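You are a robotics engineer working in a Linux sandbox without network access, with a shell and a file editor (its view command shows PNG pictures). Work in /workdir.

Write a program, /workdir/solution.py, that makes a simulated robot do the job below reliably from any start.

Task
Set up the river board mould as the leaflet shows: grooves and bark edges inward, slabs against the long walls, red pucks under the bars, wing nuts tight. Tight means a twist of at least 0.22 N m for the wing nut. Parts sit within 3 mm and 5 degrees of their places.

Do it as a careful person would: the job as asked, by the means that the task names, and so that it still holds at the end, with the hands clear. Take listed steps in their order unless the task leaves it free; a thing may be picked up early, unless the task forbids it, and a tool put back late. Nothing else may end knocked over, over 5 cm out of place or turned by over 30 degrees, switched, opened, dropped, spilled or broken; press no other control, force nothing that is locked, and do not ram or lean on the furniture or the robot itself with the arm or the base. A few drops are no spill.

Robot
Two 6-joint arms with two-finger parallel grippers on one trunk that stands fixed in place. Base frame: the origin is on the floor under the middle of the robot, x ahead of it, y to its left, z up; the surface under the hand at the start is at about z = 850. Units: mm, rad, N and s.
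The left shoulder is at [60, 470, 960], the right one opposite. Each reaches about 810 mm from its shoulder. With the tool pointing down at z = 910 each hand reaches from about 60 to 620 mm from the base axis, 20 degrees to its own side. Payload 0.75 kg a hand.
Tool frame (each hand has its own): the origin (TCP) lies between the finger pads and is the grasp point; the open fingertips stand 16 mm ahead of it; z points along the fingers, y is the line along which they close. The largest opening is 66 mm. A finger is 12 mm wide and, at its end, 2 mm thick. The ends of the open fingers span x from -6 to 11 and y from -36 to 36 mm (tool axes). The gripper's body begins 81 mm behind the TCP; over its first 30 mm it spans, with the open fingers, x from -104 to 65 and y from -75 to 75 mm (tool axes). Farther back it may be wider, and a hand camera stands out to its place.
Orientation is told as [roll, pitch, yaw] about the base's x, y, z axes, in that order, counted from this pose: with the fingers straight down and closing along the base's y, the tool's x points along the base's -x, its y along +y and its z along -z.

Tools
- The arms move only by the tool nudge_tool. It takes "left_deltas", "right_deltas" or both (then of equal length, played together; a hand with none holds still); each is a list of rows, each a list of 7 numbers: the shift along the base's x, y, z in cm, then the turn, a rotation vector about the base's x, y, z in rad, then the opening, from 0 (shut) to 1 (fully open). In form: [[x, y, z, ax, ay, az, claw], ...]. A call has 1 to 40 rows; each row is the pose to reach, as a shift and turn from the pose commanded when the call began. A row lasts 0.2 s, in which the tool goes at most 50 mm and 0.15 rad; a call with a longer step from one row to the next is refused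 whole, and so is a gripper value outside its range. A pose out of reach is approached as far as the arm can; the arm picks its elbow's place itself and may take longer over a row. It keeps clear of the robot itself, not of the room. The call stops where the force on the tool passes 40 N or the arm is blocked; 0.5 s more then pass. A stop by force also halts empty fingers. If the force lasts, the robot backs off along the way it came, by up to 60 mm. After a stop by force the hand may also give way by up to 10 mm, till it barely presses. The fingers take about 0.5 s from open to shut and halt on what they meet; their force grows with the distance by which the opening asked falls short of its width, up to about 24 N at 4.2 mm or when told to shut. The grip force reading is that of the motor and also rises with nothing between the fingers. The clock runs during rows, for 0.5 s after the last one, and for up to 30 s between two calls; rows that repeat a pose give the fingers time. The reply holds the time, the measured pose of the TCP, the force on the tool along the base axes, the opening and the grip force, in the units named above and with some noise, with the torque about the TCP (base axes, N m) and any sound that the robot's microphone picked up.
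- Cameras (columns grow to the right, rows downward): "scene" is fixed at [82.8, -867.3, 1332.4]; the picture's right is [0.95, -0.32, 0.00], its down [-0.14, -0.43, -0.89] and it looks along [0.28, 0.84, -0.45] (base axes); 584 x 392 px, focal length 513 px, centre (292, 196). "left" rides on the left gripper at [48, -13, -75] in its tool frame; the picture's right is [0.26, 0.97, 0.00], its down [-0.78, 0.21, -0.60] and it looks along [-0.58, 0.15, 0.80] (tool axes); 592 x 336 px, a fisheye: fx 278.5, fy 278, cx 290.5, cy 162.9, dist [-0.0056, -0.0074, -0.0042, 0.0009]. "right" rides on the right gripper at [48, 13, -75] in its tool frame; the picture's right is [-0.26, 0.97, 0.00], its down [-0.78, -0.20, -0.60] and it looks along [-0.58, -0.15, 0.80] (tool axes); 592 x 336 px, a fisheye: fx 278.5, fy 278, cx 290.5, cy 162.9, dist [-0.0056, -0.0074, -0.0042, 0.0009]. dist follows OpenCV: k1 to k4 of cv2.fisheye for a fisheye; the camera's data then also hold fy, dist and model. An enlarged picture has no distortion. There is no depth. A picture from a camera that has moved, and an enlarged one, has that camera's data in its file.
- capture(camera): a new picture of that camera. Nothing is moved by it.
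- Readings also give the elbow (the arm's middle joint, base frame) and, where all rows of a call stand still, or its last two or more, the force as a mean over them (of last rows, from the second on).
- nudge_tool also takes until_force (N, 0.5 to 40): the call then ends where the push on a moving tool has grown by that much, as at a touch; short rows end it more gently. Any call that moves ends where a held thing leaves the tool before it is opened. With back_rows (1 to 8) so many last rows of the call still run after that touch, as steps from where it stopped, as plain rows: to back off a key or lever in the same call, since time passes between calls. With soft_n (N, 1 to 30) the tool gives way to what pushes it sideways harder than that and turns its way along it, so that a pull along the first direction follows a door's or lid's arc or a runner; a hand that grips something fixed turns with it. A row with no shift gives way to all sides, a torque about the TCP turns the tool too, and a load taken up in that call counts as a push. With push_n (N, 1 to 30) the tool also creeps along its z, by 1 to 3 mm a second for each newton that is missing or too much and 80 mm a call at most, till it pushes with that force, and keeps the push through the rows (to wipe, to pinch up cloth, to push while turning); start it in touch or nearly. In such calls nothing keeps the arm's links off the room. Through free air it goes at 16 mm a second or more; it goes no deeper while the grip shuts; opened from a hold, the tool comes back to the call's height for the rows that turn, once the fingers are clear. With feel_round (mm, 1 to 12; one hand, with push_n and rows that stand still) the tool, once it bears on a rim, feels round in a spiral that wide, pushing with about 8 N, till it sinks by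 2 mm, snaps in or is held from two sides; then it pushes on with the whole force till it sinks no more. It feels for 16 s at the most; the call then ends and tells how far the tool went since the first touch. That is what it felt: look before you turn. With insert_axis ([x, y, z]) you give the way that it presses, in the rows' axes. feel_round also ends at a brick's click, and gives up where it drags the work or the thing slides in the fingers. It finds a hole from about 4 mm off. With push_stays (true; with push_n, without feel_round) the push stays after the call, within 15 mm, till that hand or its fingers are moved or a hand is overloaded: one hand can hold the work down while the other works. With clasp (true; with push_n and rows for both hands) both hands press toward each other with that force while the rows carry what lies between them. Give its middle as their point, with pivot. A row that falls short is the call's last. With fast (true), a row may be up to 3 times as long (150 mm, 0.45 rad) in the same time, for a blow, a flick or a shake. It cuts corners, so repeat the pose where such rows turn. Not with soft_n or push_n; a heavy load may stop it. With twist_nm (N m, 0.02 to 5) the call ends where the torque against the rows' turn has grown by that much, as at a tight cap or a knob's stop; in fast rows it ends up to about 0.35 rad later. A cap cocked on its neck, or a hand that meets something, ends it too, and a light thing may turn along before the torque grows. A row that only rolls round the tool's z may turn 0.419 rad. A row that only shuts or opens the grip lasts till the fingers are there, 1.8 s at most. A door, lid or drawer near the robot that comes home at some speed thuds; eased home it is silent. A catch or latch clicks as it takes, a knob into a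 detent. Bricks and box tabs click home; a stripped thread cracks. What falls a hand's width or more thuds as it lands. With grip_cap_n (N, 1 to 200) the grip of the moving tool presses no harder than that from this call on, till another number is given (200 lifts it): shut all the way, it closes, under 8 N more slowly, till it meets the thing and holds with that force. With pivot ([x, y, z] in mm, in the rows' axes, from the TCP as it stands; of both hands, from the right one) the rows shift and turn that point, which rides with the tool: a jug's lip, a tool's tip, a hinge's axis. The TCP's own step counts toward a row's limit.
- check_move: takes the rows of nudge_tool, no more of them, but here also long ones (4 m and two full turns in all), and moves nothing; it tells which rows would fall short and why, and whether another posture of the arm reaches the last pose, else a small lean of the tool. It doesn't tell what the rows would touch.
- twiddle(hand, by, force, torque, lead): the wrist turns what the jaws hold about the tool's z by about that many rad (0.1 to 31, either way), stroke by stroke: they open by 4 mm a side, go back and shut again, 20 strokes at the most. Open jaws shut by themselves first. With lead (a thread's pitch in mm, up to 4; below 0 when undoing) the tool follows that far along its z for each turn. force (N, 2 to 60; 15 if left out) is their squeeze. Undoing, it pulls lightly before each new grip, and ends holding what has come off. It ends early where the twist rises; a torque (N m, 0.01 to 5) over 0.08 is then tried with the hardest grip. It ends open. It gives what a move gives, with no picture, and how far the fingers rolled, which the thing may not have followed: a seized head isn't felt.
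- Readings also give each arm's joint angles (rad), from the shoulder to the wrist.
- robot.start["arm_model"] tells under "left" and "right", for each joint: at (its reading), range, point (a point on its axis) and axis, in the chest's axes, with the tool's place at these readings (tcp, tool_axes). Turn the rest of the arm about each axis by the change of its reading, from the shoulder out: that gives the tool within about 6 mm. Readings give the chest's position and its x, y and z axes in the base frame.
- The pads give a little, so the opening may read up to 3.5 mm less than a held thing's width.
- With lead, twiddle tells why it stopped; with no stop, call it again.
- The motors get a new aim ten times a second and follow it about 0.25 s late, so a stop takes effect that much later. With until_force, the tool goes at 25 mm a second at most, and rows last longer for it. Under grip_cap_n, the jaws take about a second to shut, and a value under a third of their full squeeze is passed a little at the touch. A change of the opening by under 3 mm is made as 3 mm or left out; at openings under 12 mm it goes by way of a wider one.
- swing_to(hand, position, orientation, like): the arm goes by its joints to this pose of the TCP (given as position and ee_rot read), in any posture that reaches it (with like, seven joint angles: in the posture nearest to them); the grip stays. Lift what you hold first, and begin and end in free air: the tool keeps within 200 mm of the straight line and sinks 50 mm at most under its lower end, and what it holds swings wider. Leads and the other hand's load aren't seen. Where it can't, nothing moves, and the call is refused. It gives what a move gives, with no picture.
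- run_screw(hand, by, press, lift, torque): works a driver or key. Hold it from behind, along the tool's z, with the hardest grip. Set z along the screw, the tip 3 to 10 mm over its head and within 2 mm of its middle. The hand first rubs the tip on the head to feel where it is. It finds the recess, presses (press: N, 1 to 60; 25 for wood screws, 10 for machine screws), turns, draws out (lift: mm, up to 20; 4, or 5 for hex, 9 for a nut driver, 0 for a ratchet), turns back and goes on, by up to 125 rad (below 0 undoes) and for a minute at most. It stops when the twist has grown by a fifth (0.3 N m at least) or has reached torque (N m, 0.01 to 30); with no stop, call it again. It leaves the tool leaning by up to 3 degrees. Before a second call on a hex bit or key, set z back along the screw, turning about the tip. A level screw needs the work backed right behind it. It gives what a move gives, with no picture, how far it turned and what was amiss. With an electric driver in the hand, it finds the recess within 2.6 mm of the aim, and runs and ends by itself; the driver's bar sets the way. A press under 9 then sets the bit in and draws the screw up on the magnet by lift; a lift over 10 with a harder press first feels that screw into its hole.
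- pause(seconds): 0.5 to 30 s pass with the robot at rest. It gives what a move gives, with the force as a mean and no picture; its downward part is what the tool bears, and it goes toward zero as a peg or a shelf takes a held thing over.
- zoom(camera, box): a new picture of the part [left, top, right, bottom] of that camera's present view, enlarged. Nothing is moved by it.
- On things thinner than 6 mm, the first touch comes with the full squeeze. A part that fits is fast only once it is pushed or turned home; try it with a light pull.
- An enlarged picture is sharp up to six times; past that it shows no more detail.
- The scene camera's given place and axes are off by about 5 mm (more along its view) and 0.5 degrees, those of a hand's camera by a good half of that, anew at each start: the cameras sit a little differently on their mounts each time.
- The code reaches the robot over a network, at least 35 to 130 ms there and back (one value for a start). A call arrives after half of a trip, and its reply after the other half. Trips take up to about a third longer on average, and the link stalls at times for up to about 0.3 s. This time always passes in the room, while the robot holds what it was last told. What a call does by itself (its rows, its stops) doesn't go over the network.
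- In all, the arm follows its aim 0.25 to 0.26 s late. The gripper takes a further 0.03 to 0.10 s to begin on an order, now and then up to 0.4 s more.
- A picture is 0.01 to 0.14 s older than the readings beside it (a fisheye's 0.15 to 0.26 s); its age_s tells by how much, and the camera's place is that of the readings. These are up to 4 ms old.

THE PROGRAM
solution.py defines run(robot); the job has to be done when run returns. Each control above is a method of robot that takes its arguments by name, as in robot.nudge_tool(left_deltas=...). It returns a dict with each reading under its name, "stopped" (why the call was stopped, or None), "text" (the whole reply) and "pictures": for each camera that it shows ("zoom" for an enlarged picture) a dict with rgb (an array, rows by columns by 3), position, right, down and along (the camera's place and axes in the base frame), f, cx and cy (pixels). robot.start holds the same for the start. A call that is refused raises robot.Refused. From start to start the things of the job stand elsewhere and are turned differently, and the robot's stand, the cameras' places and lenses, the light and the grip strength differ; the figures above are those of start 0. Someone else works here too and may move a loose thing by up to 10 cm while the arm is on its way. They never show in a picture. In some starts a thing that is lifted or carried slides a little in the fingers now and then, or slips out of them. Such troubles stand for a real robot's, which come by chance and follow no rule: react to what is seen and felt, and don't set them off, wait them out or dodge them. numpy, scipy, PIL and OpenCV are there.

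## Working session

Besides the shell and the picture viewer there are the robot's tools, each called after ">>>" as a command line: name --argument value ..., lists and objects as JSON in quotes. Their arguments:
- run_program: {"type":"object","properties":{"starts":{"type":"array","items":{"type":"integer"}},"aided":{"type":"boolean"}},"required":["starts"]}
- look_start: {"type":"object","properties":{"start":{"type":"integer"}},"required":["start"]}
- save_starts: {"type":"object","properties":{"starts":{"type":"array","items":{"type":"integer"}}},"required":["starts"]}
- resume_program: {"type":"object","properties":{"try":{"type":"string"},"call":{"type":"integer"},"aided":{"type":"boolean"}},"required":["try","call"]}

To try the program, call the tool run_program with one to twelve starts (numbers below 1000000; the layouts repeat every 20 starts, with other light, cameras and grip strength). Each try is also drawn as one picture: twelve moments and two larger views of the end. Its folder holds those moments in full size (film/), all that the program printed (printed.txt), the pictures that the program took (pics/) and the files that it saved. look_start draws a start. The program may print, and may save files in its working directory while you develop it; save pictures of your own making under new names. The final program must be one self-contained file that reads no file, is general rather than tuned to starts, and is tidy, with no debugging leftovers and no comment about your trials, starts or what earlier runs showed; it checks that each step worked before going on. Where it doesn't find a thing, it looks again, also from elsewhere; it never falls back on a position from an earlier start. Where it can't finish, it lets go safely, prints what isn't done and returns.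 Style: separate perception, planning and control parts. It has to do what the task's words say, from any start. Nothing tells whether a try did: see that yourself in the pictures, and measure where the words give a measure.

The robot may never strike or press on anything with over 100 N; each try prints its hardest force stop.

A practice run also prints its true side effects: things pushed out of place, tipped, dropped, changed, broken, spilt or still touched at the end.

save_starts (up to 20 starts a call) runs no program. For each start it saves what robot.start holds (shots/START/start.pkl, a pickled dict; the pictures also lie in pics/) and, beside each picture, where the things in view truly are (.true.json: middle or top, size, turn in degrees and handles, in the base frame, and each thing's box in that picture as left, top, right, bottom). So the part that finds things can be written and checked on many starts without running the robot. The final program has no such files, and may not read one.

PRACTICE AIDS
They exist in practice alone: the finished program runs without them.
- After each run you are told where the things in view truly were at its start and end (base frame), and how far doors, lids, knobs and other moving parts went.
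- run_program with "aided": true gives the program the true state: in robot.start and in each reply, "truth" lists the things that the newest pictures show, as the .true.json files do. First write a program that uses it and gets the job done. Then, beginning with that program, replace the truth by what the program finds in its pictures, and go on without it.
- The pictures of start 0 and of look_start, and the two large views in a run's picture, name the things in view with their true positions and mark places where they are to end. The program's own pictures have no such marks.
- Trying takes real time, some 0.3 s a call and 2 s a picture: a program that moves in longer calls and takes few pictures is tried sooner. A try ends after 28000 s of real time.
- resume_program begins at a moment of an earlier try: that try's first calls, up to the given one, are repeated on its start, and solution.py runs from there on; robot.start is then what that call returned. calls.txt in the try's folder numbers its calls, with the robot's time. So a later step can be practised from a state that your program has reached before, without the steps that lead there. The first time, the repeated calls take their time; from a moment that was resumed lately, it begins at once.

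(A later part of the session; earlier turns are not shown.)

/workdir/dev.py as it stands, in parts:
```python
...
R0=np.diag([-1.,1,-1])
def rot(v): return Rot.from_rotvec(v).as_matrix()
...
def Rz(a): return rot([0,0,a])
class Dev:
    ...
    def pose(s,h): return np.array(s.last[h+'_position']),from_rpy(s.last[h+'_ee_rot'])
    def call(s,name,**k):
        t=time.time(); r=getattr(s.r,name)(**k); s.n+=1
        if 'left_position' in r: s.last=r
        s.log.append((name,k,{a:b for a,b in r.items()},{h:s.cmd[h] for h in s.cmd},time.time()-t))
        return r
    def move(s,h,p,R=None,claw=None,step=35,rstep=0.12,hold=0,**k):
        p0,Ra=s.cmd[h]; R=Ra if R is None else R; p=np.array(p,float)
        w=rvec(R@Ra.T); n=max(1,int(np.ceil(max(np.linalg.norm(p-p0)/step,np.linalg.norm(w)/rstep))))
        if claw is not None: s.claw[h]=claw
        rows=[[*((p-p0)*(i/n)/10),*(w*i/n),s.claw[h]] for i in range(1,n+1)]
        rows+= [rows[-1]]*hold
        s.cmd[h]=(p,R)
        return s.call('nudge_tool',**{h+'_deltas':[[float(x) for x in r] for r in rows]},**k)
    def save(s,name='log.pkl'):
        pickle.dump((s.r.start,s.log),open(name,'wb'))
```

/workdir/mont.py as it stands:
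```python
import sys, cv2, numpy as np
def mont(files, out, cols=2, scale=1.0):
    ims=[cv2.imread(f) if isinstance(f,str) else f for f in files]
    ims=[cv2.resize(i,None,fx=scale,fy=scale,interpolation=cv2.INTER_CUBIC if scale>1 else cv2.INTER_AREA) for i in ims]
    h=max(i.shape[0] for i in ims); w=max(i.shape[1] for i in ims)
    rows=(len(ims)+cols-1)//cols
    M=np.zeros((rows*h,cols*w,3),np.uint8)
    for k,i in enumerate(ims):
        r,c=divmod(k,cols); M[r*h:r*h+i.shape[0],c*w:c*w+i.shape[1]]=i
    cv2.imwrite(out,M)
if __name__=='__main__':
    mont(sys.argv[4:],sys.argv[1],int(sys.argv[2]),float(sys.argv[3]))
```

```bash
cd /workdir; ls runs/004*/pics | tr '\n' ' '; P=runs/004_start17/pics; python3 mont.py tmp/a.png 3 1 $P/00[5-9]_zoom.png $P/010_zoom.png $P/01[4-6]_zoom.png
```

```text
000_left.json 000_left.png 000_right.json 000_right.png 000_scene.json 000_scene.png 003_scene.json 003_scene.png 004_zoom.json 004_zoom.png 005_zoom.json 005_zoom.png 006_zoom.json 006_zoom.png 007_zoom.json 007_zoom.png 008_zoom.json 008_zoom.png 009_zoom.json 009_zoom.png 010_zoom.json 010_zoom.png 011_zoom.json 011_zoom.png 012_zoom.json 012_zoom.png 013_zoom.json 013_zoom.png 014_zoom.json 014_zoom.png 015_zoom.json 015_zoom.png 016_zoom.json 016_zoom.png 017_zoom.json 017_zoom.png 018_zoom.json 018_zoom.png 
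```

View /workdir/tmp/a.png

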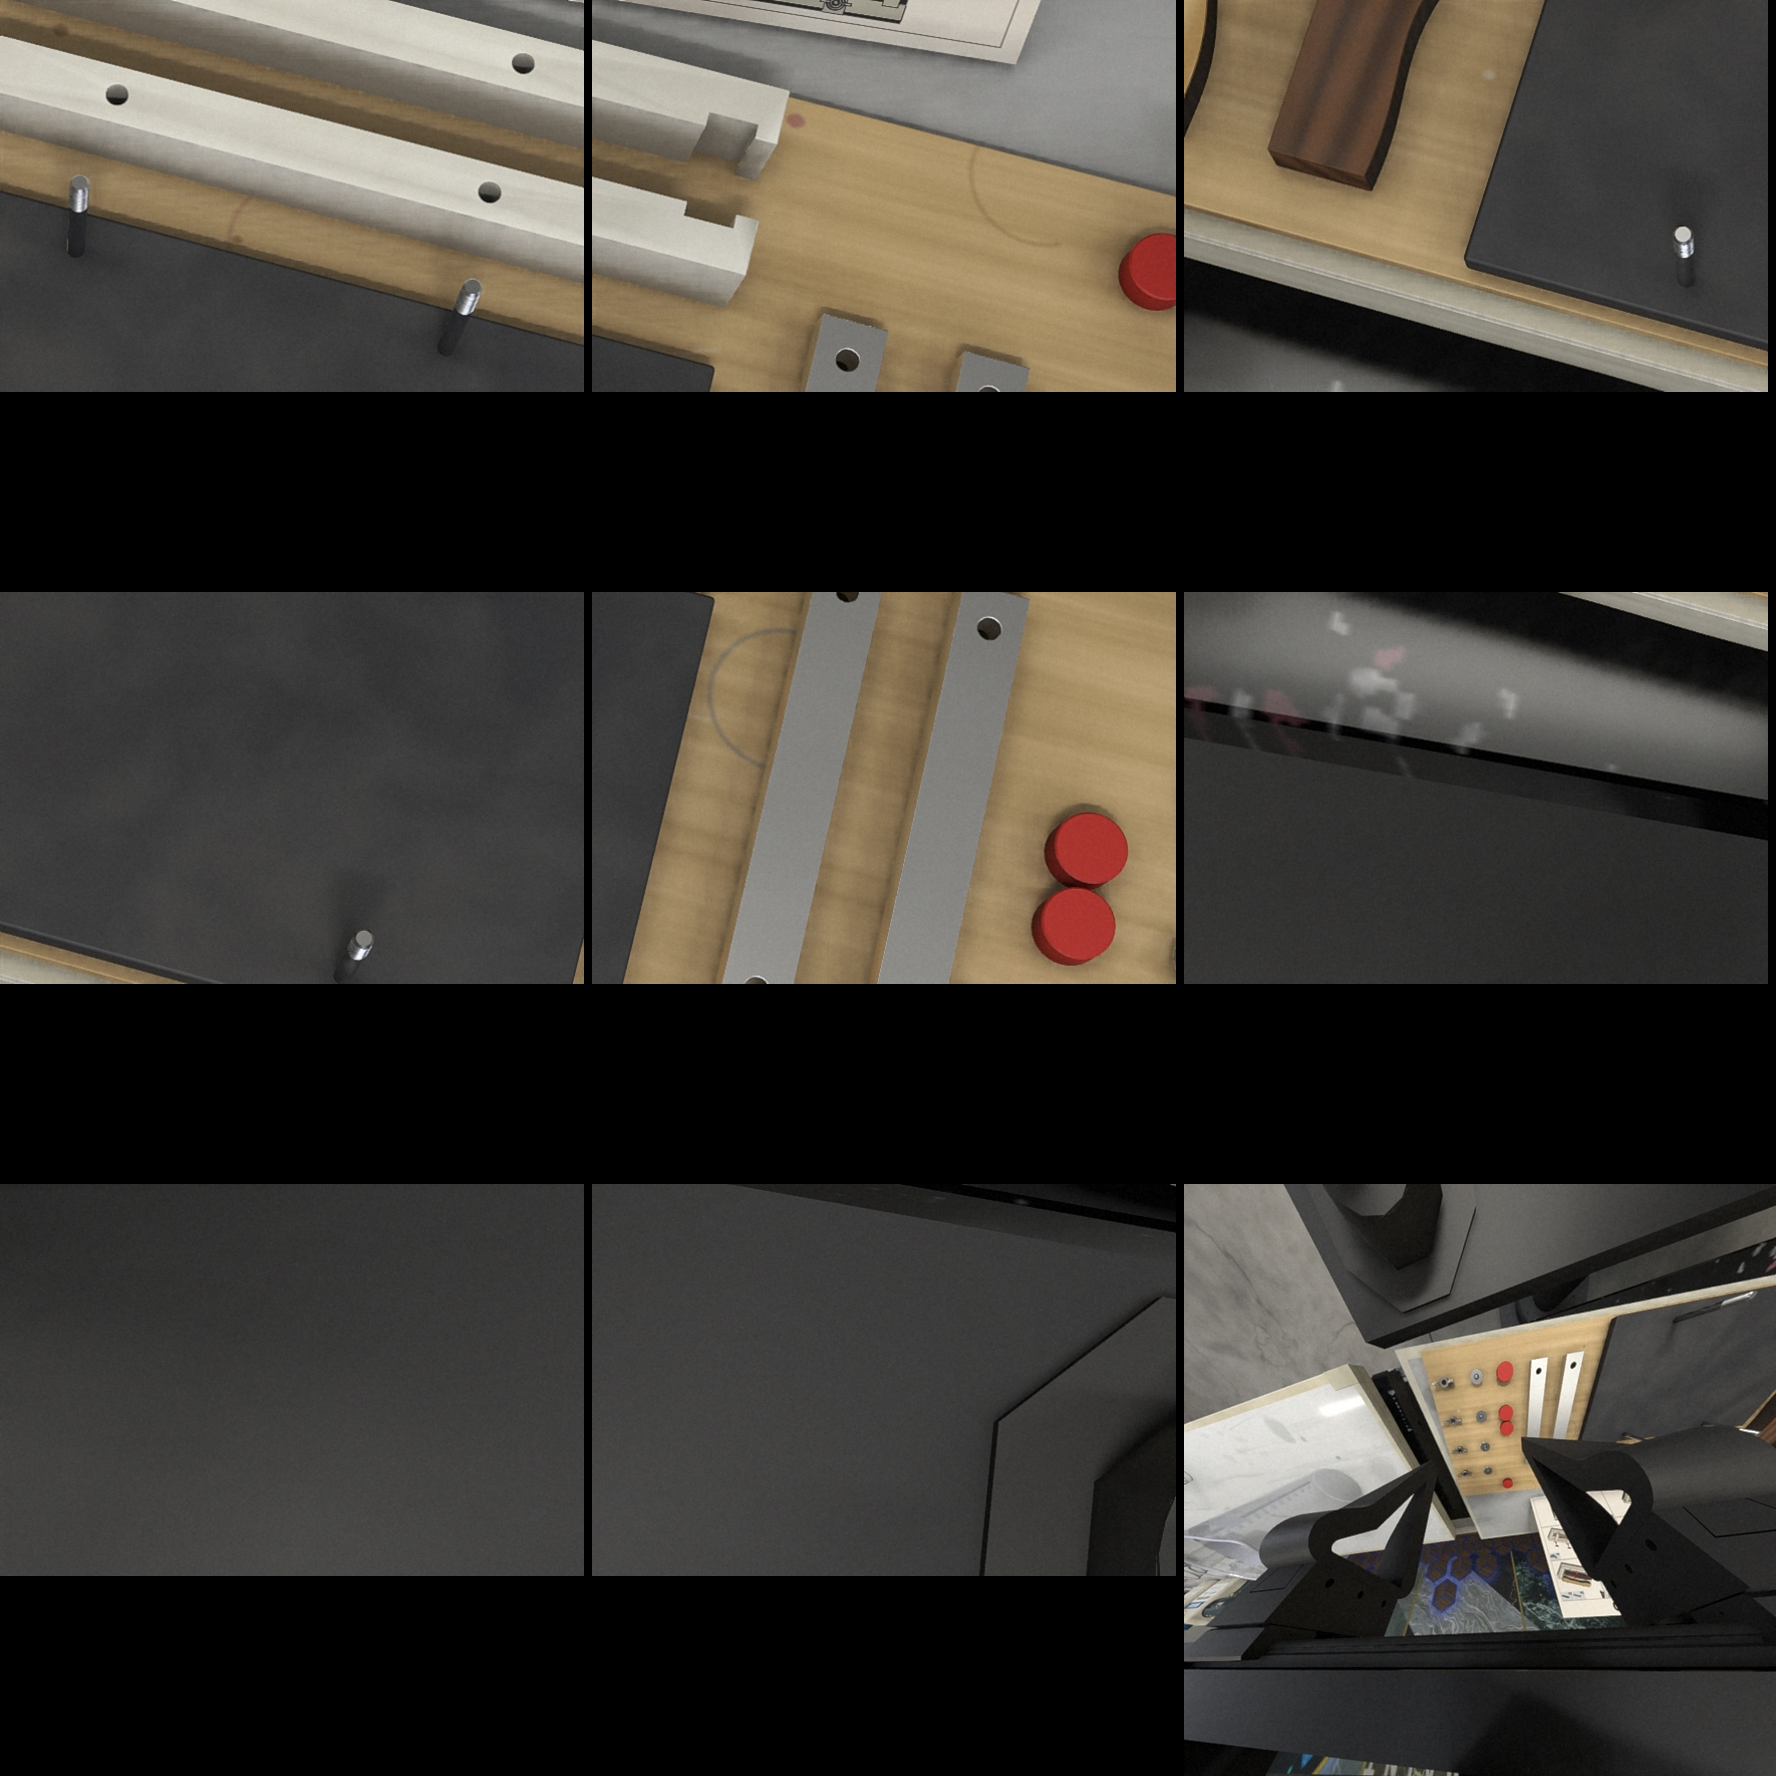

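```bash
cd /workdir; cat >> dev.py <<'E'
CAM={'left':(np.array([48.,-13,-75]),np.array([[0.2567,0.9665,0.0],[-0.7794,0.2070,-0.5990],[-0.5790,0.1538,0.8007]]).T),
     'right':(np.array([48.,13,-75]),np.array([[-0.2567,0.9665,0.0],[-0.7794,-0.2070,-0.5990],[-0.5790,-0.1538,0.8007]]).T)}
def fish(v):
    th=np.arctan2(np.hypot(v[0],v[1]),v[2]); r=np.hypot(v[0],v[1])+1e-9
    return np.array([290.5+278.5*th*v[0]/r,162.9+278*th*v[1]/r])
def zoom_at(d,h,P,half=50,tool=False):
    p,R=d.pose(h); c,Rc=CAM[h]
    q=np.array(P,float) if tool else R.T@(np.array(P)-p)
    u=fish(Rc.T@(q-c))
    box=[max(0,u[0]-half),max(0,u[1]-half),min(592,u[0]+half),min(336,u[1]+half)]
    return d.call('zoom',camera=h,box=[float(b) for b in box])
def look_pose(h,P,dist,yaw,pitch):
    R=Rz(yaw)@rot([0,-pitch,0])@R0
    c,Rc=CAM[h]
    ray=R@Rc@np.array([0,-0.35,1.]); ray/=np.linalg.norm(ray)
    return np.array(P)-ray*dist-R@c,R
E
cat > solution.py <<'E'
import sys,os,time
sys.path.insert(0,'/workdir')
from dev import *
def run(robot):
    d=Dev(robot)
    d.move('left',[330,420,1080])
    h='right'
    def see(P,dist,yaw,pitch,halves):
        p,R=look_pose(h,P,dist,yaw,pitch)
        r=d.move(h,p,R,hold=1)
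        for hf in halves: zoom_at(d,h,P,hf); print(d.n,P,p.round(),d.pose(h)[0],r['stopped'])
    see([272,-420,870],190,0,0,[60])
    see([272,-420,870],200,-1.0,0.5,[60])
    see([360,-430,870],190,0,0,[70])
    see([360,-430,870],200,0.3,0.6,[70])
    see([490,-440,870],190,0.0,0.0,[60])
    see([490,-440,870],200,0.0,0.6,[60])
    see([417,-375,870],200,0.0,0.7,[50])
    d.move(h,[350,-250,1080],R0)
    see([480,-70,930],170,0.6,0.6,[70])
    see([480,-70,930],170,0.0,0.0,[70])
    see([670,-60,930],230,0.5,0.5,[150,80])
    d.move(h,[450,-100,1080],Rz(0.5)@rot([0,-0.6,0])@R0)
    r=d.call('zoom',camera=h,box=[100,0,492,336]); print(d.n)
    d.move(h,[350,-150,1080],R0)
    for c in (1,0.5,0):
        d.move(h,[350,-150,1080],R0,claw=c,hold=3)
        r=d.call('zoom',camera=h,box=[170,0,422,250]); print(d.n,d.last[h+'_width'])
        r=d.call('zoom',camera='scene',box=[240,20,340,130]); print(d.n)
    d.save()
E
```

```text
(no output)
```

>>> run_program --starts '[0]'

```text
start 0: the program ran to its end; ended at 38 s after 35 calls; force stops 0; side effects: none; picture: runs/005_start0/film.png
truly, at the start (base frame, mm): long mould wall middle [527.0, 10.0, 882.0], turned -96.0 degrees; end wall middle [379.0, 487.0, 882.0], turned -62.0 degrees; clamp bar middle [390.0, -199.0, 870.0], turned -96.0 degrees; long mould wall middle [586.0, 4.0, 882.0], turned 84.0 degrees; end wall middle [566.0, 546.0, 876.0], turned -59.0 degrees; clamp bar middle [384.0, -259.0, 870.0], turned -96.0 degrees; walnut slab middle [455.0, 250.0, 874.0], turned 174.0 degrees; ash slab middle [465.0, 341.0, 874.0], turned 174.0 degrees; pressure puck middle [283.0, -309.0, 869.0], turned -96.0 degrees; wide washer middle [278.0, -361.0, 871.0], turned -96.0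 degrees; pressure puck middle [353.0, -316.0, 869.0], turned -96.0 degrees; wide washer middle [347.0, -368.0, 871.0], turned -96.0 degrees; pressure puck middle [433.0, -328.0, 869.0], turned 84.0 degrees; wide washer middle [417.0, -375.0, 871.0], turned -96.0 degrees; pressure puck middle [546.0, -366.0, 869.0], turned -24.0 degrees; wide washer middle [487.0, -383.0, 871.0], turned -96.0 degrees
truly, at the end (base frame, mm): long mould wall middle [527.0, 10.0, 882.0], turned -96.0 degrees; end wall middle [379.0, 487.0, 882.0], turned -62.0 degrees; clamp bar middle [390.0, -199.0, 870.0], turned -96.0 degrees; long mould wall middle [586.0, 4.0, 882.0], turned 84.0 degrees; end wall middle [566.0, 546.0, 876.0], turned -59.0 degrees; clamp bar middle [384.0, -259.0, 870.0], turned -96.0 degrees; walnut slab middle [455.0, 250.0, 874.0], turned 174.0 degrees; ash slab middle [465.0, 341.0, 874.0], turned 174.0 degrees; pressure puck middle [283.0, -309.0, 869.0], turned -96.0 degrees; wide washer middle [278.0, -361.0, 871.0], turned -96.0 degrees; pressure puck middle [353.0, -316.0, 869.0], turned -96.0 degrees; wide washer middle [347.0, -368.0, 871.0], turned -96.0 degrees; pressure puck middle [433.0, -328.0, 869.0], turned 84.0 degrees; wide washer middle [417.0, -375.0, 871.0], turned -96.0 degrees; pressure puck middle [546.0, -366.0, 869.0], turned -24.0 degrees; wide washer middle [487.0, -383.0, 871.0], turned -96.0 degrees
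3 [272, -420, 870] [ 265. -418.  976.] [ 262.6 -419.4  979.4] None
5 [272, -420, 870] [ 239. -365.  967.] [ 236.2 -368.4  970.1] None
7 [360, -430, 870] [ 353. -428.  976.] [ 347.6 -429.9  979.5] None
9 [360, -430, 870] [ 289. -449.  960.] [ 287.  -449.9  963.2] None
11 [490, -440, 870] [ 483. -438.  976.] [ 479.5 -438.4  978.6] None
13 [490, -440, 870] [ 416. -438.  960.] [ 415.1 -439.9  958.5] None
15 [417, -375, 870] [ 335. -373.  952.] [ 332.2 -371.8  955. ] None
18 [480, -70, 930] [ 439.  -98. 1001.] [ 437.  -102.9 1004.6] None
20 [480, -70, 930] [ 479.  -70. 1017.] [ 469.5  -75.  1014.4] None
22 [670, -60, 930] [ 593.  -97. 1048.] [ 584.3 -101.9 1017.2] None
23 [670, -60, 930] [ 593.  -97. 1048.] [ 584.3 -101.9 1017.2] None
25
28 66.1
29
31 33.1
32
34 0.0
35
```

```bash
cd /workdir; P=runs/005_start0/pics; python3 mont.py tmp/a.png 3 1 $P/00[3579]_zoom.png $P/01[13589]_zoom.png $P/020_zoom.png;  python3 mont.py tmp/b.png 3 1 $P/02[23589]_zoom.png $P/03[14]_zoom.png $P/03[25]_zoom.png
```

```text
[ WARN:0@0.076] global loadsave.cpp:275 findDecoder imread_('runs/005_start0/pics/020_zoom.png'): can't open/read file: check file path/integrity
Traceback (most recent call last):
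  File "/workdir/mont.py", line 12, in <module>
    mont(sys.argv[4:],sys.argv[1],int(sys.argv[2]),float(sys.argv[3]))
    ~~~~^^^^^^^^^^^^^^^^^^^^^^^^^^^^^^^^^^^^^^^^^^^^^^^^^^^^^^^^^^^^^^
  File "/workdir/mont.py", line 4, in mont
    ims=[cv2.resize(i,None,fx=scale,fy=scale,interpolation=cv2.INTER_CUBIC if scale>1 else cv2.INTER_AREA) for i in ims]
         ~~~~~~~~~~^^^^^^^^^^^^^^^^^^^^^^^^^^^^^^^^^^^^^^^^^^^^^^^^^^^^^^^^^^^^^^^^^^^^^^^^^^^^^^^^^^^^^^^
cv2.error: OpenCV(4.12.0) /io/opencv/modules/imgproc/src/resize.cpp:4208: error: (-215:Assertion failed) !ssize.empty() in function 'resize'

[ WARN:0@0.039] global loadsave.cpp:275 findDecoder imread_('runs/005_start0/pics/03[25]_zoom.png'): can't open/read file: check file path/integrity
Traceback (most recent call last):
  File "/workdir/mont.py", line 12, in <module>
    mont(sys.argv[4:],sys.argv[1],int(sys.argv[2]),float(sys.argv[3]))
    ~~~~^^^^^^^^^^^^^^^^^^^^^^^^^^^^^^^^^^^^^^^^^^^^^^^^^^^^^^^^^^^^^^
  File "/workdir/mont.py", line 4, in mont
    ims=[cv2.resize(i,None,fx=scale,fy=scale,interpolation=cv2.INTER_CUBIC if scale>1 else cv2.INTER_AREA) for i in ims]
         ~~~~~~~~~~^^^^^^^^^^^^^^^^^^^^^^^^^^^^^^^^^^^^^^^^^^^^^^^^^^^^^^^^^^^^^^^^^^^^^^^^^^^^^^^^^^^^^^^
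cv2.error: OpenCV(4.12.0) /io/opencv/modules/imgproc/src/resize.cpp:4208: error: (-215:Assertion failed) !ssize.empty() in function 'resize'
```

View /workdir/tmp/a.png

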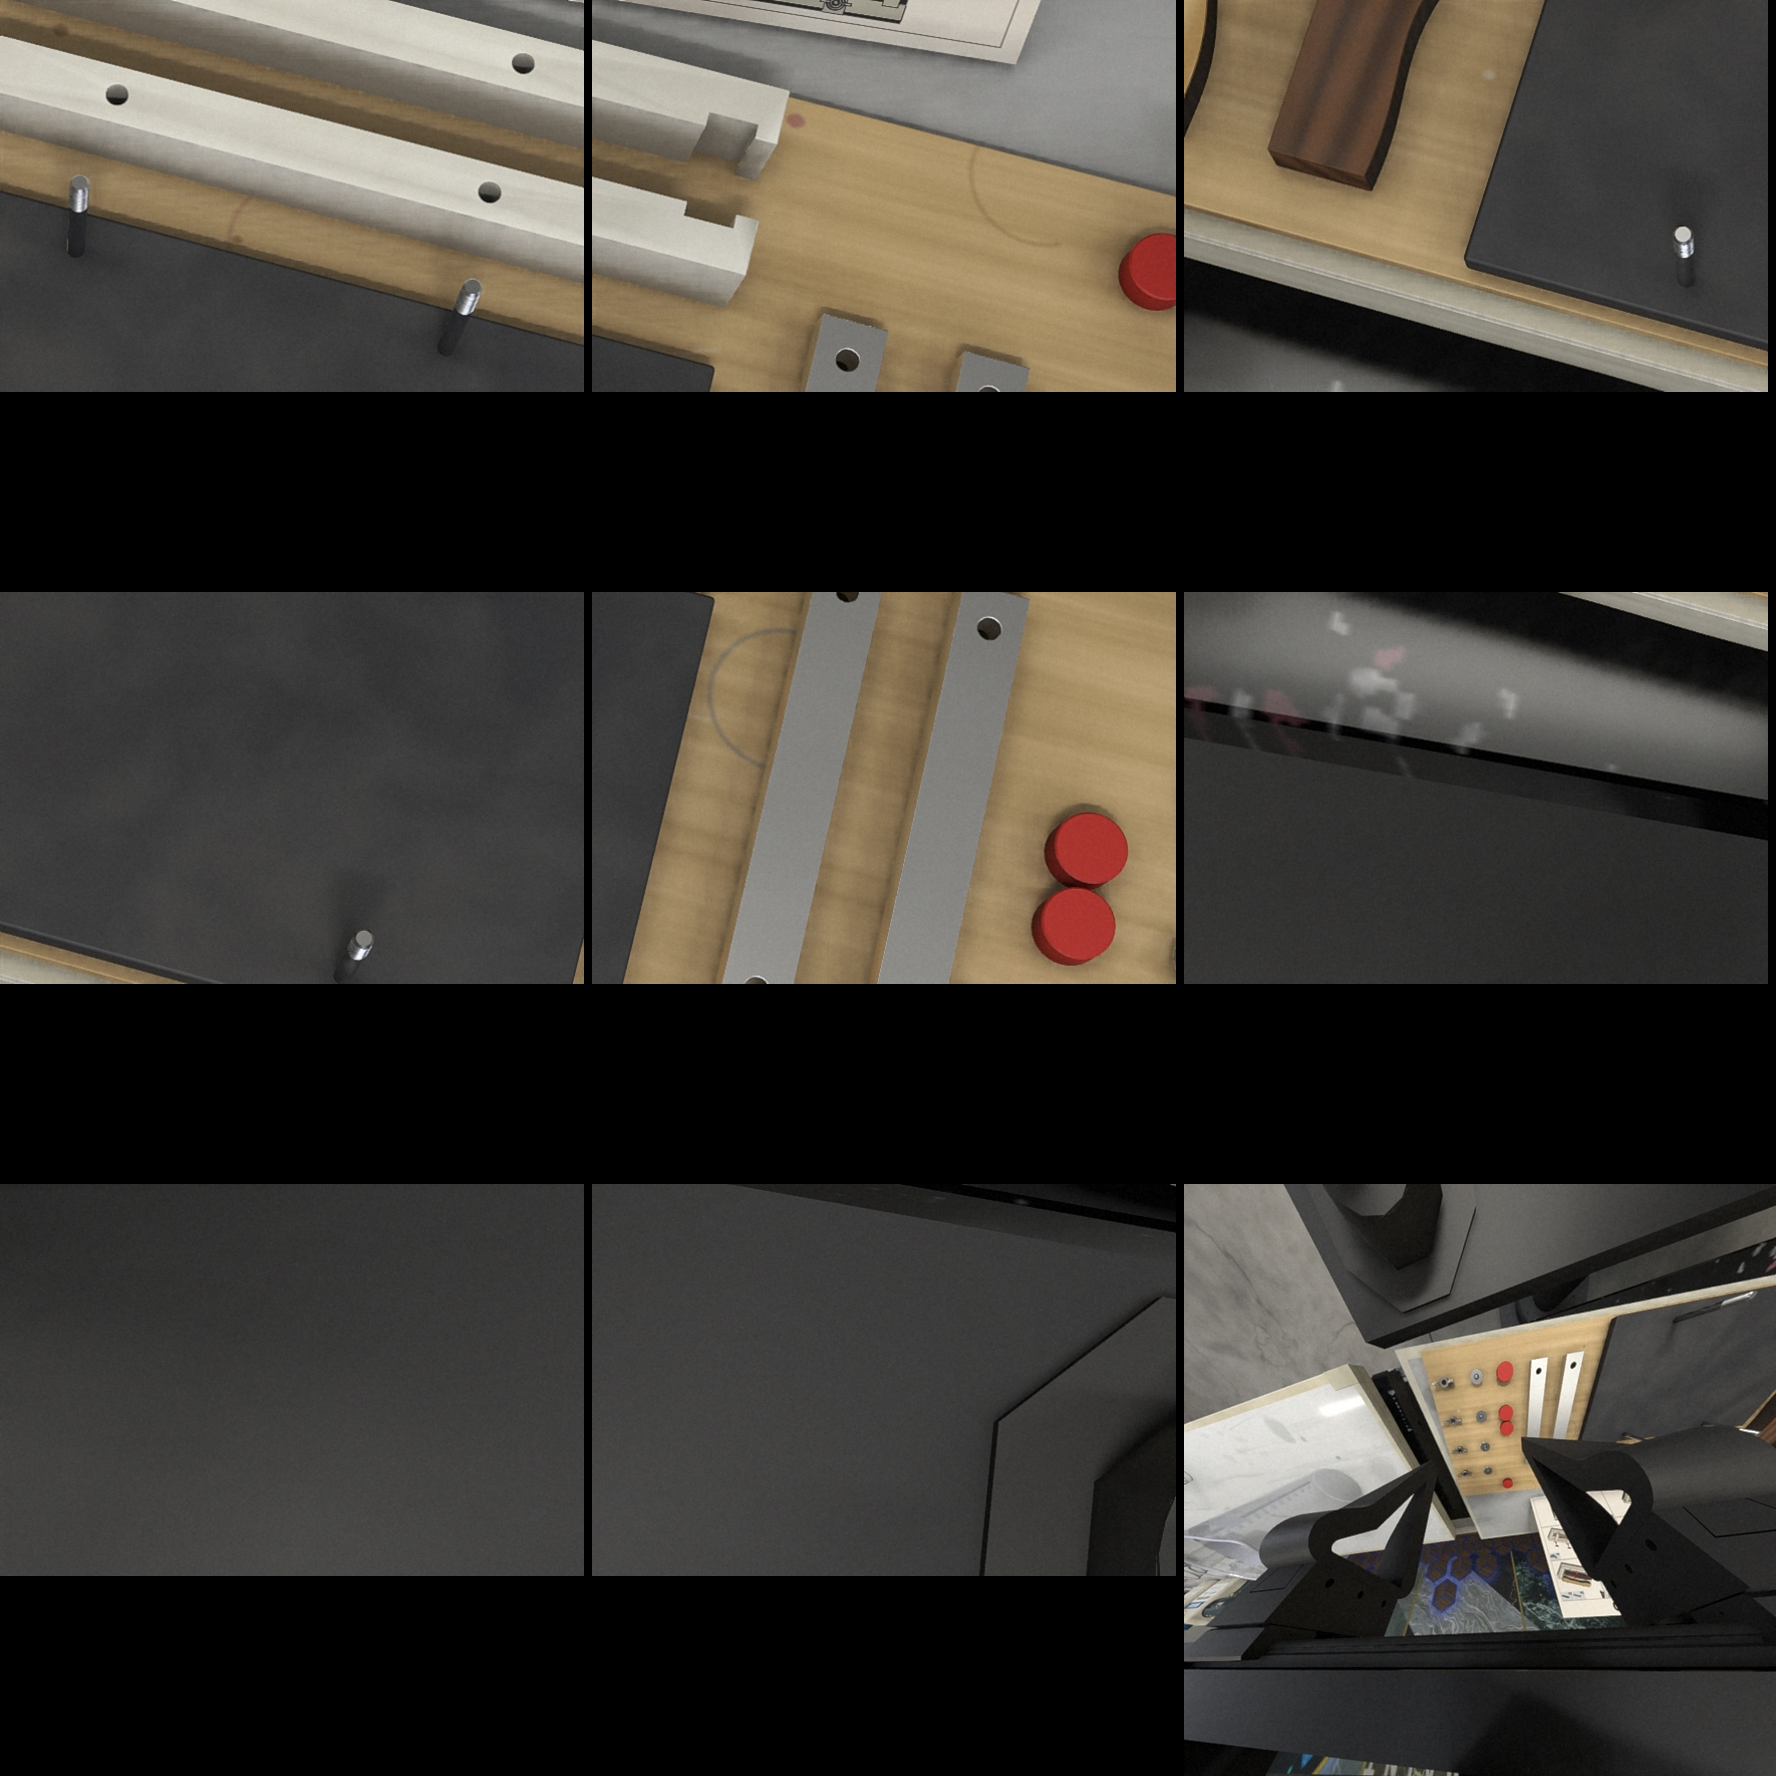

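View /workdir/tmp/b.png

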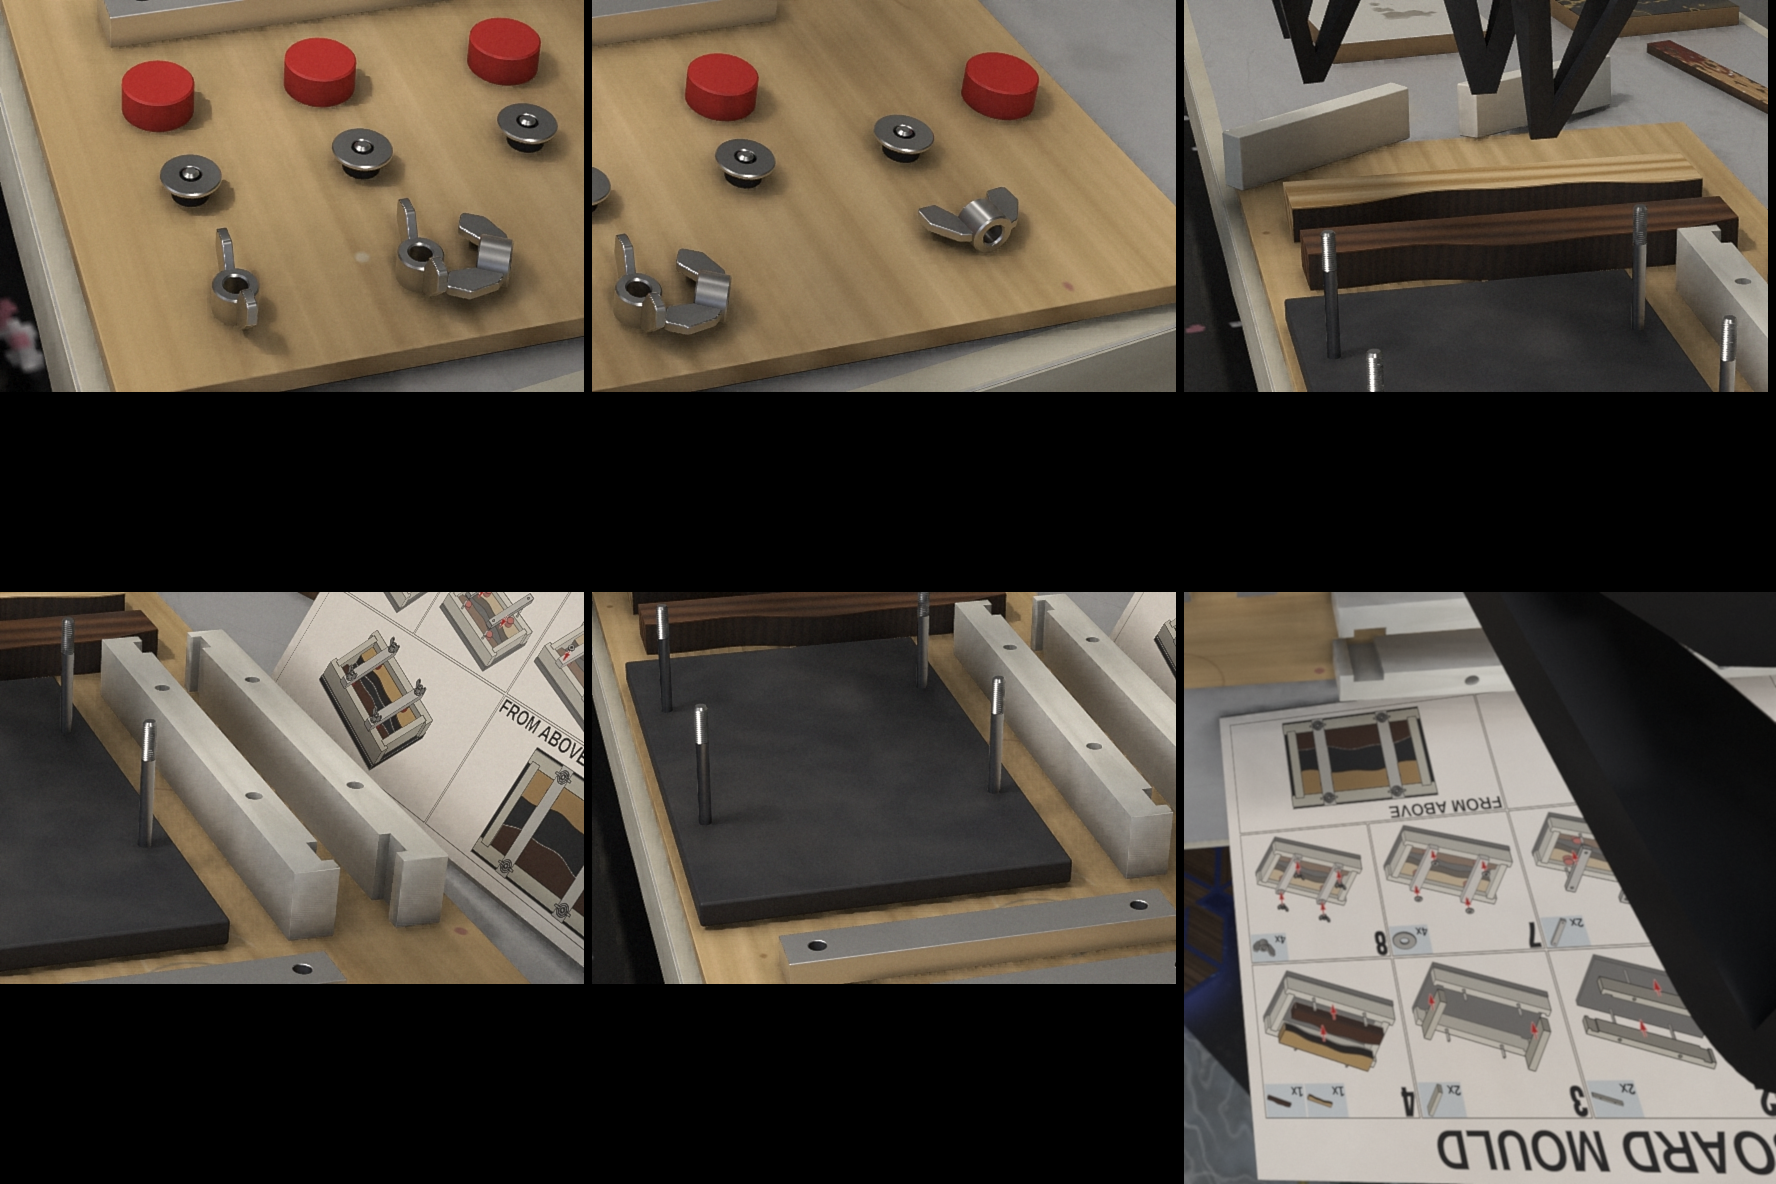

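```bash
cd /workdir; rm tmp/a.png tmp/b.png; ls runs/005_start0/pics/*.png | xargs -n1 basename | tr '\n' ' '; F=($(ls runs/005_start0/pics/*zoom.png)); python3 mont.py tmp/a.png 3 0.9 ${F[@]:0:9};  python3 mont.py tmp/b.png 3 0.9 ${F[@]:9:4} ${F[14]} ${F[16]}
```

```text
000_left.png 000_right.png 000_scene.png 004_zoom.png 006_zoom.png 009_zoom.png 011_zoom.png 013_zoom.png 016_zoom.png 018_zoom.png 022_zoom.png 024_zoom.png 026_zoom.png 027_zoom.png 030_zoom.png 033_zoom.png 034_zoom.png 037_zoom.png 038_zoom.png 040_zoom.png 041_zoom.png 
```

View /workdir/tmp/a.png

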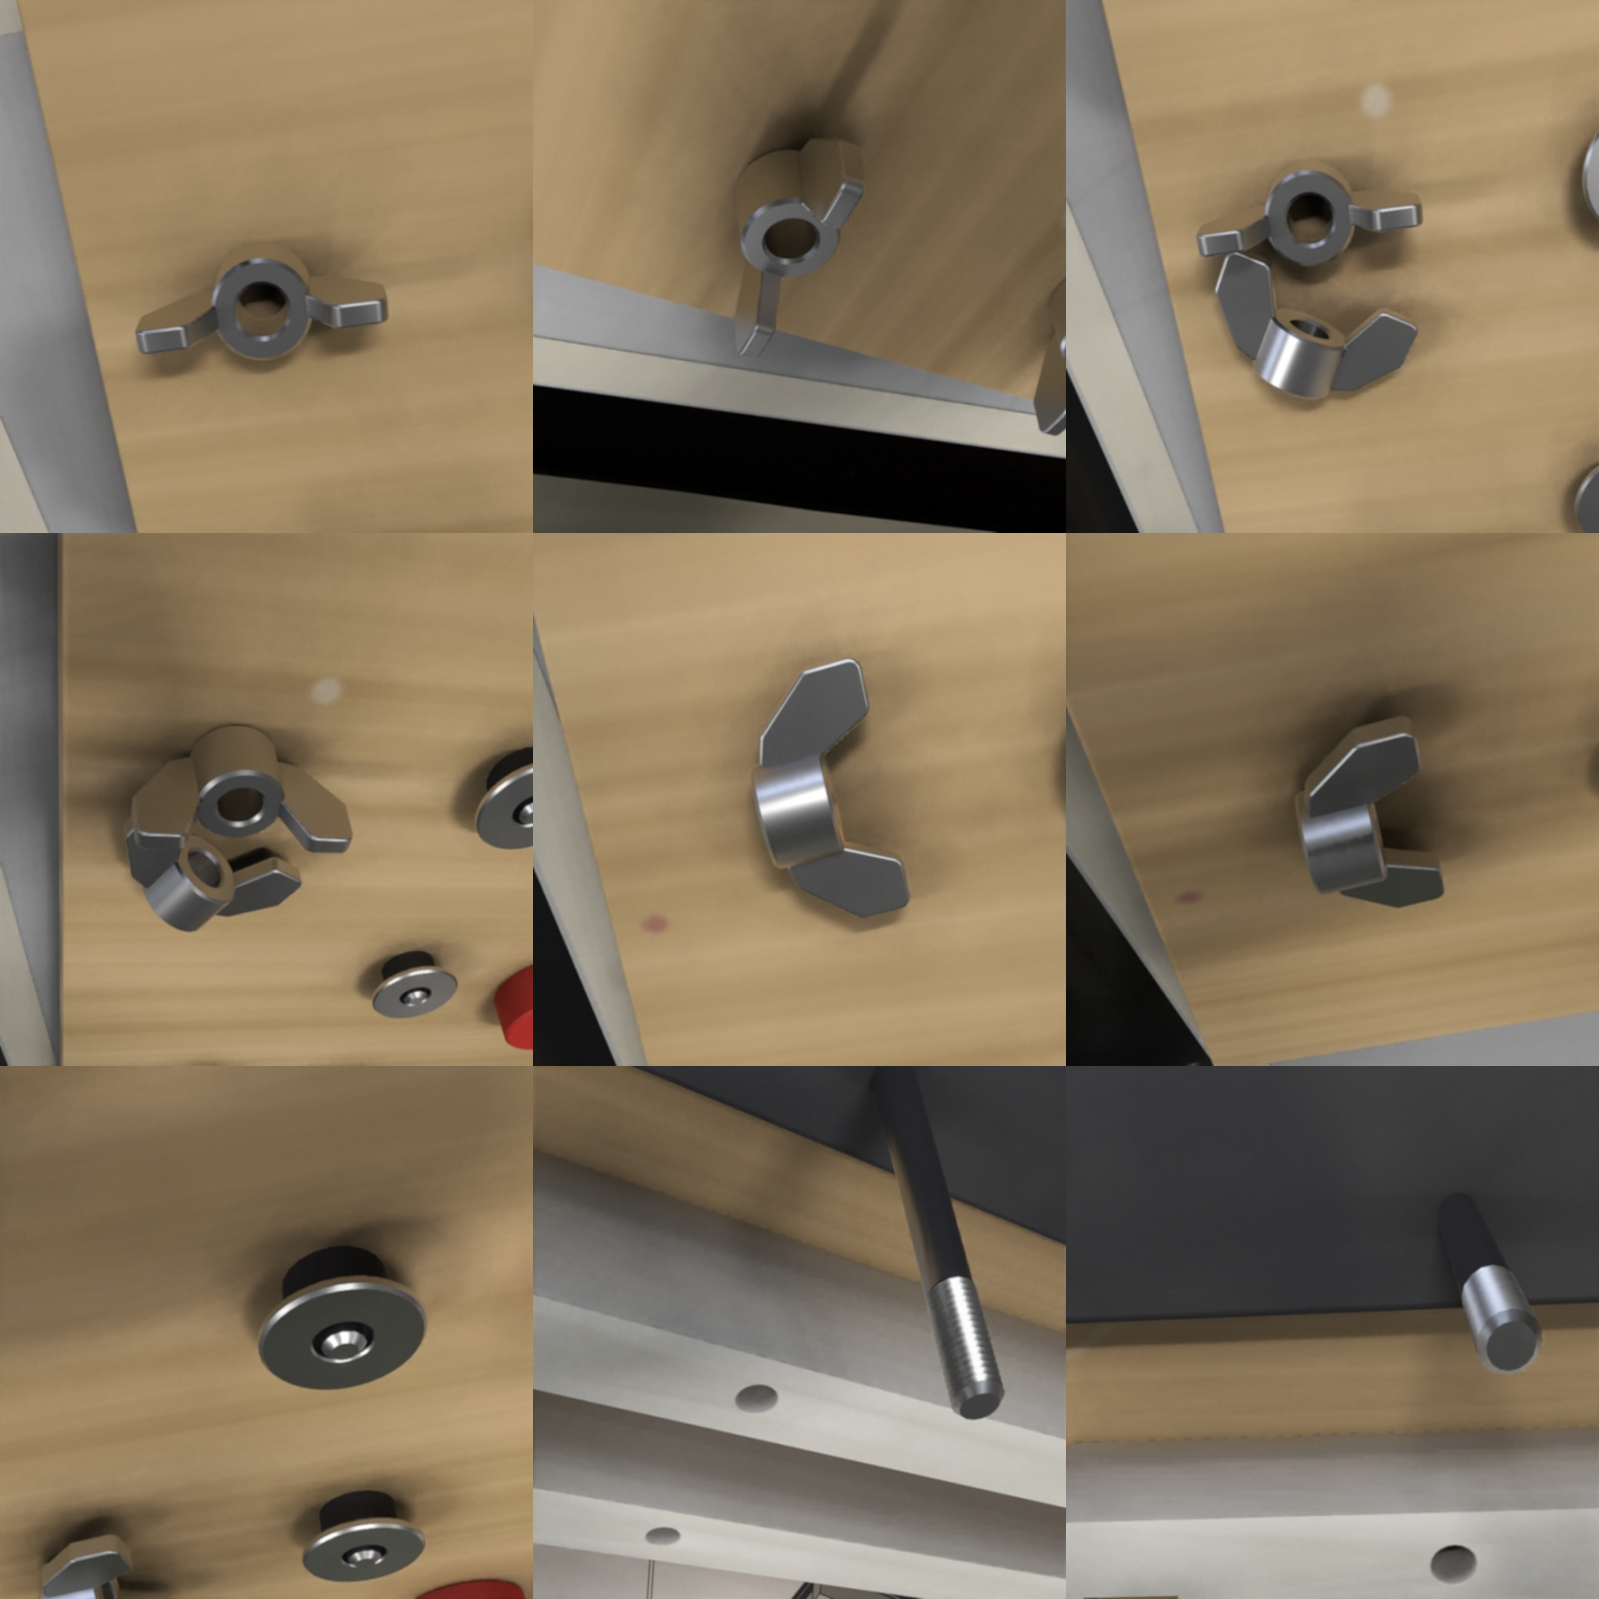

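View /workdir/tmp/b.png

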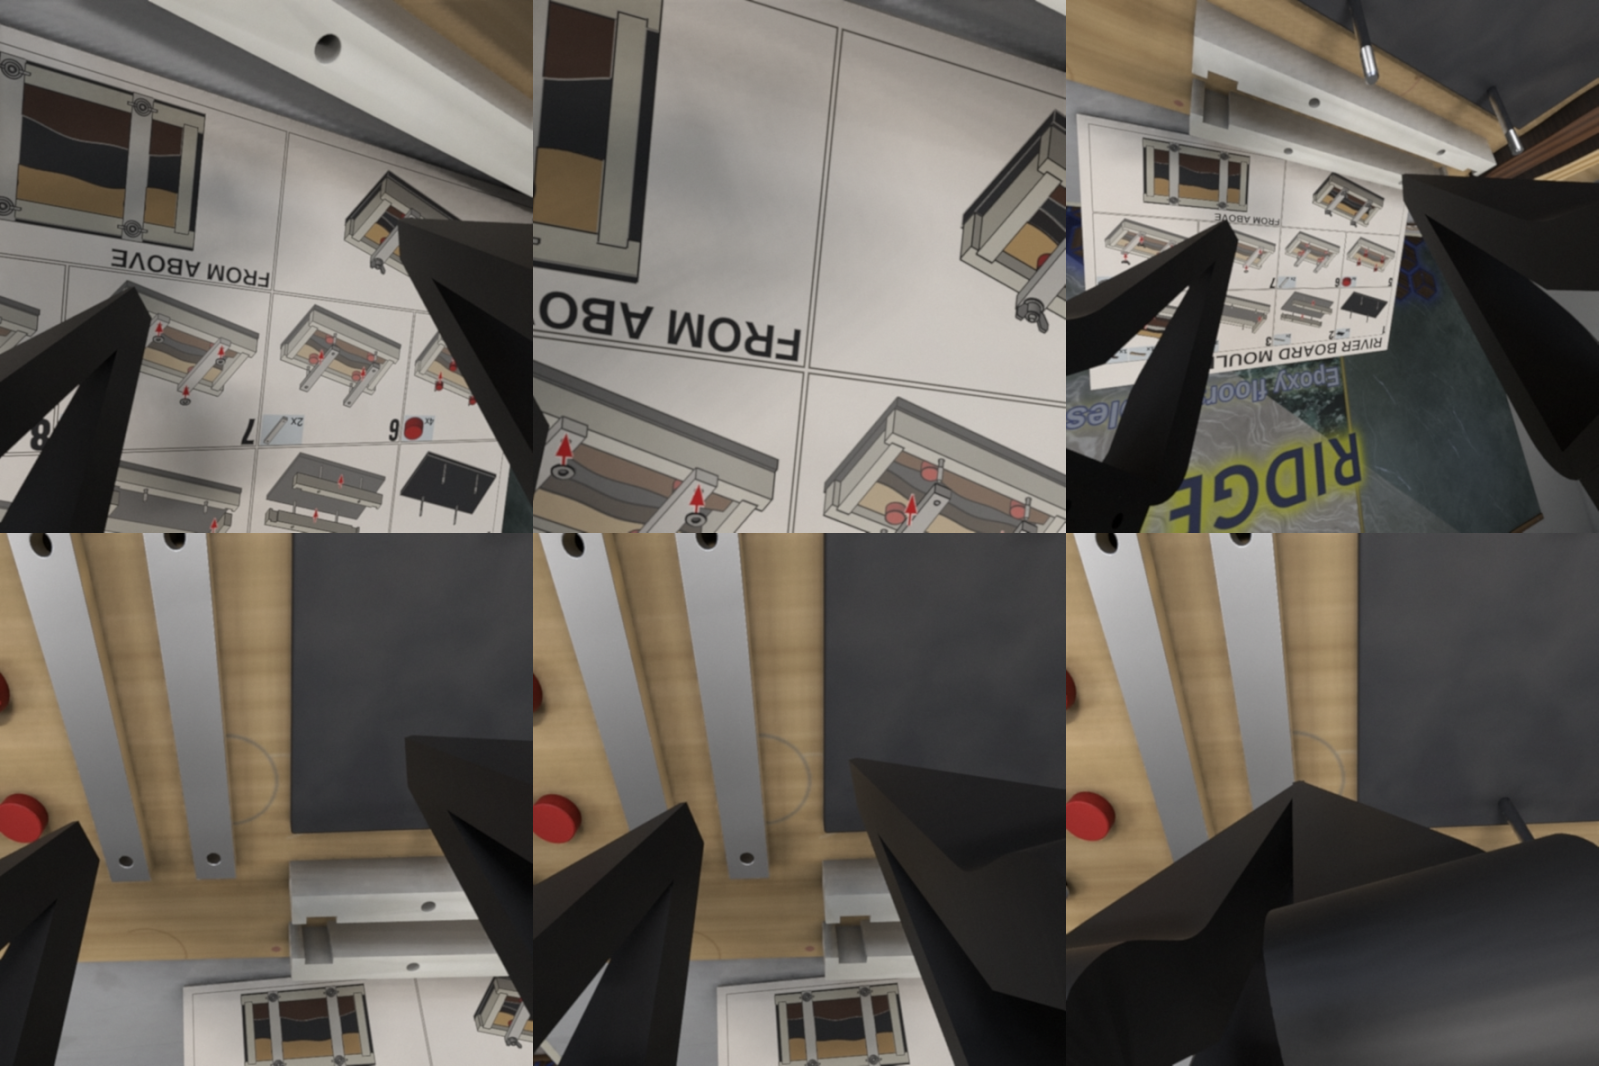

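```bash
cd /workdir; cat > tmp/m1.py <<'E'
import pickle,numpy as np
st,log=pickle.load(open('runs/004_start17/log.pkl','rb'))
Z=[l[2]['pictures']['zoom'] for l in log if l[0]=='zoom']
def hit(p,u,v,z):
    d=p['right']*(u-p['cx'])/p['f']+p['down']*(v-p['cy'])/p['f']+p['along']
    return (p['position']+d*(z-p['position'][2])/d[2]).round(1)
print('holes',hit(Z[1],117,95,902),hit(Z[1],489,192,902),hit(Z[1],523,63,902))
for z in (945,950,955):
  print('studs',hit(Z[1],79,184,z),hit(Z[1],471,288,z),hit(Z[3],1683-1184,235,z),hit(Z[4],364,938-592,z))
print('feet',hit(Z[1],76,249,874),hit(Z[1],447,348,874),hit(Z[3],1686-1184,279,874))
print('corner',hit(Z[2],714-592,367,874),hit(Z[3],1465-1184,260,874))
print('wall corners',hit(Z[2],789-592,92,902),hit(Z[2],778-592,143,902),hit(Z[2],710-592,113,902),hit(Z[2],758-592,125,902),hit(Z[2],755-592,137,902))
print('barhole',hit(Z[2],847-592,360,878),hit(Z[5],847-592,590-592,878),hit(Z[5],756-592,988-592,878))
E
python3 tmp/m1.py
```

```text
holes [529.6  34.4 902. ] [ 512.3 -124.4  902. ] [ 571.7 -131.2  902. ]
studs [471.1  42.1 945. ] [ 453.4 -117.9  945. ] [296.5  61.5 945. ] [279.1 -99.1 945. ]
studs [469.2  41.9 950. ] [ 451.5 -117.3  950. ] [295.3  61.3 950. ] [278.  -98.7 950. ]
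studs [467.2  41.7 955. ] [ 449.6 -116.8  955. ] [294.2  61.  955. ] [276.9 -98.2 955. ]
feet [469.8  41.5 874. ] [ 451.9 -118.8  874. ] [294.9  61.3 874. ]
corner [ 458.6 -209.3  874. ] [287.9 151.9 874. ]
wall corners [ 573.6 -221.8  902. ] [ 550.2 -219.7  902. ] [ 558.8 -190.3  902. ] [ 556.8 -210.6  902. ] [ 551.3 -210.   902. ]
barhole [ 469.3 -263.   878. ] [ 469.6 -263.   878. ] [ 295.8 -243.8  878. ]
```

```bash
cd /workdir; cat > solution.py <<'E'
import sys,os,time
sys.path.insert(0,'/workdir')
from dev import *
def scene_at(d,P,half):
    p=d.r.start['pictures']['scene']; v=np.array(P)-p['position']; z=v@p['along']
    u=np.array([v@p['right'],v@p['down']])/z*p['f']+[p['cx'],p['cy']]; hw=half/z*p['f']
    return d.call('zoom',camera='scene',box=[float(x) for x in (max(0,u[0]-hw*1.49),max(0,u[1]-hw),min(584,u[0]+hw*1.49),min(392,u[1]+hw))])
def run(robot):
    d=Dev(robot)
    d.move('left',[330,420,1080])
    h='right'
    P=np.array([400,-330,960.])
    for yaw in (-0.35,1.22):
        d.move(h,P,Rz(yaw)@R0,hold=1)
        scene_at(d,P+[0,0,70],130); scene_at(d,P+[0,0,20],60)
    # finger outlines in each hand's own camera, over the light table
    for h,P,yaw in (('right',[470,-330,1000],0.),('left',[450,560,1000],0.)):
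        for c in (1,0.75,0.5,0.25,0.0):
            d.move(h,P,Rz(yaw)@R0,claw=c,hold=2)
            d.call('zoom',camera=h,box=[60,0,532,336])
            d.call('zoom',camera=h,box=[170,0,422,250])
        d.move(h,P,Rz(yaw)@R0,claw=1,hold=2)
    d.move('left',[330,420,1080])
    # calibration views
    rng=np.random.default_rng(0)
    for h,s in (('right',-1),('left',1)):
        for i in range(22):
            p=np.array([rng.uniform(280,430),s*rng.uniform(20,260),rng.uniform(1010,1090)])
            az=np.arctan2(p[1]-s*470,p[0]-60)
            yaw=az+rng.uniform(-1.5,1.5)
            R=rot(np.array([np.sin(az),-np.cos(az),0])*rng.uniform(0.05,0.55)+np.array([np.cos(az),np.sin(az),0])*rng.uniform(-0.3,0.3))@Rz(yaw)@R0
            w=p-200*R[:,2]-[60,s*470,960]
            if np.linalg.norm(w)>595: continue
            d.move(h,p,R,hold=2)
            d.call('zoom',camera=h,box=[70,0,522,300])
        d.move(h,[330,s*420,1100],R0)
    d.save()
E
```

```text
(no output)
```

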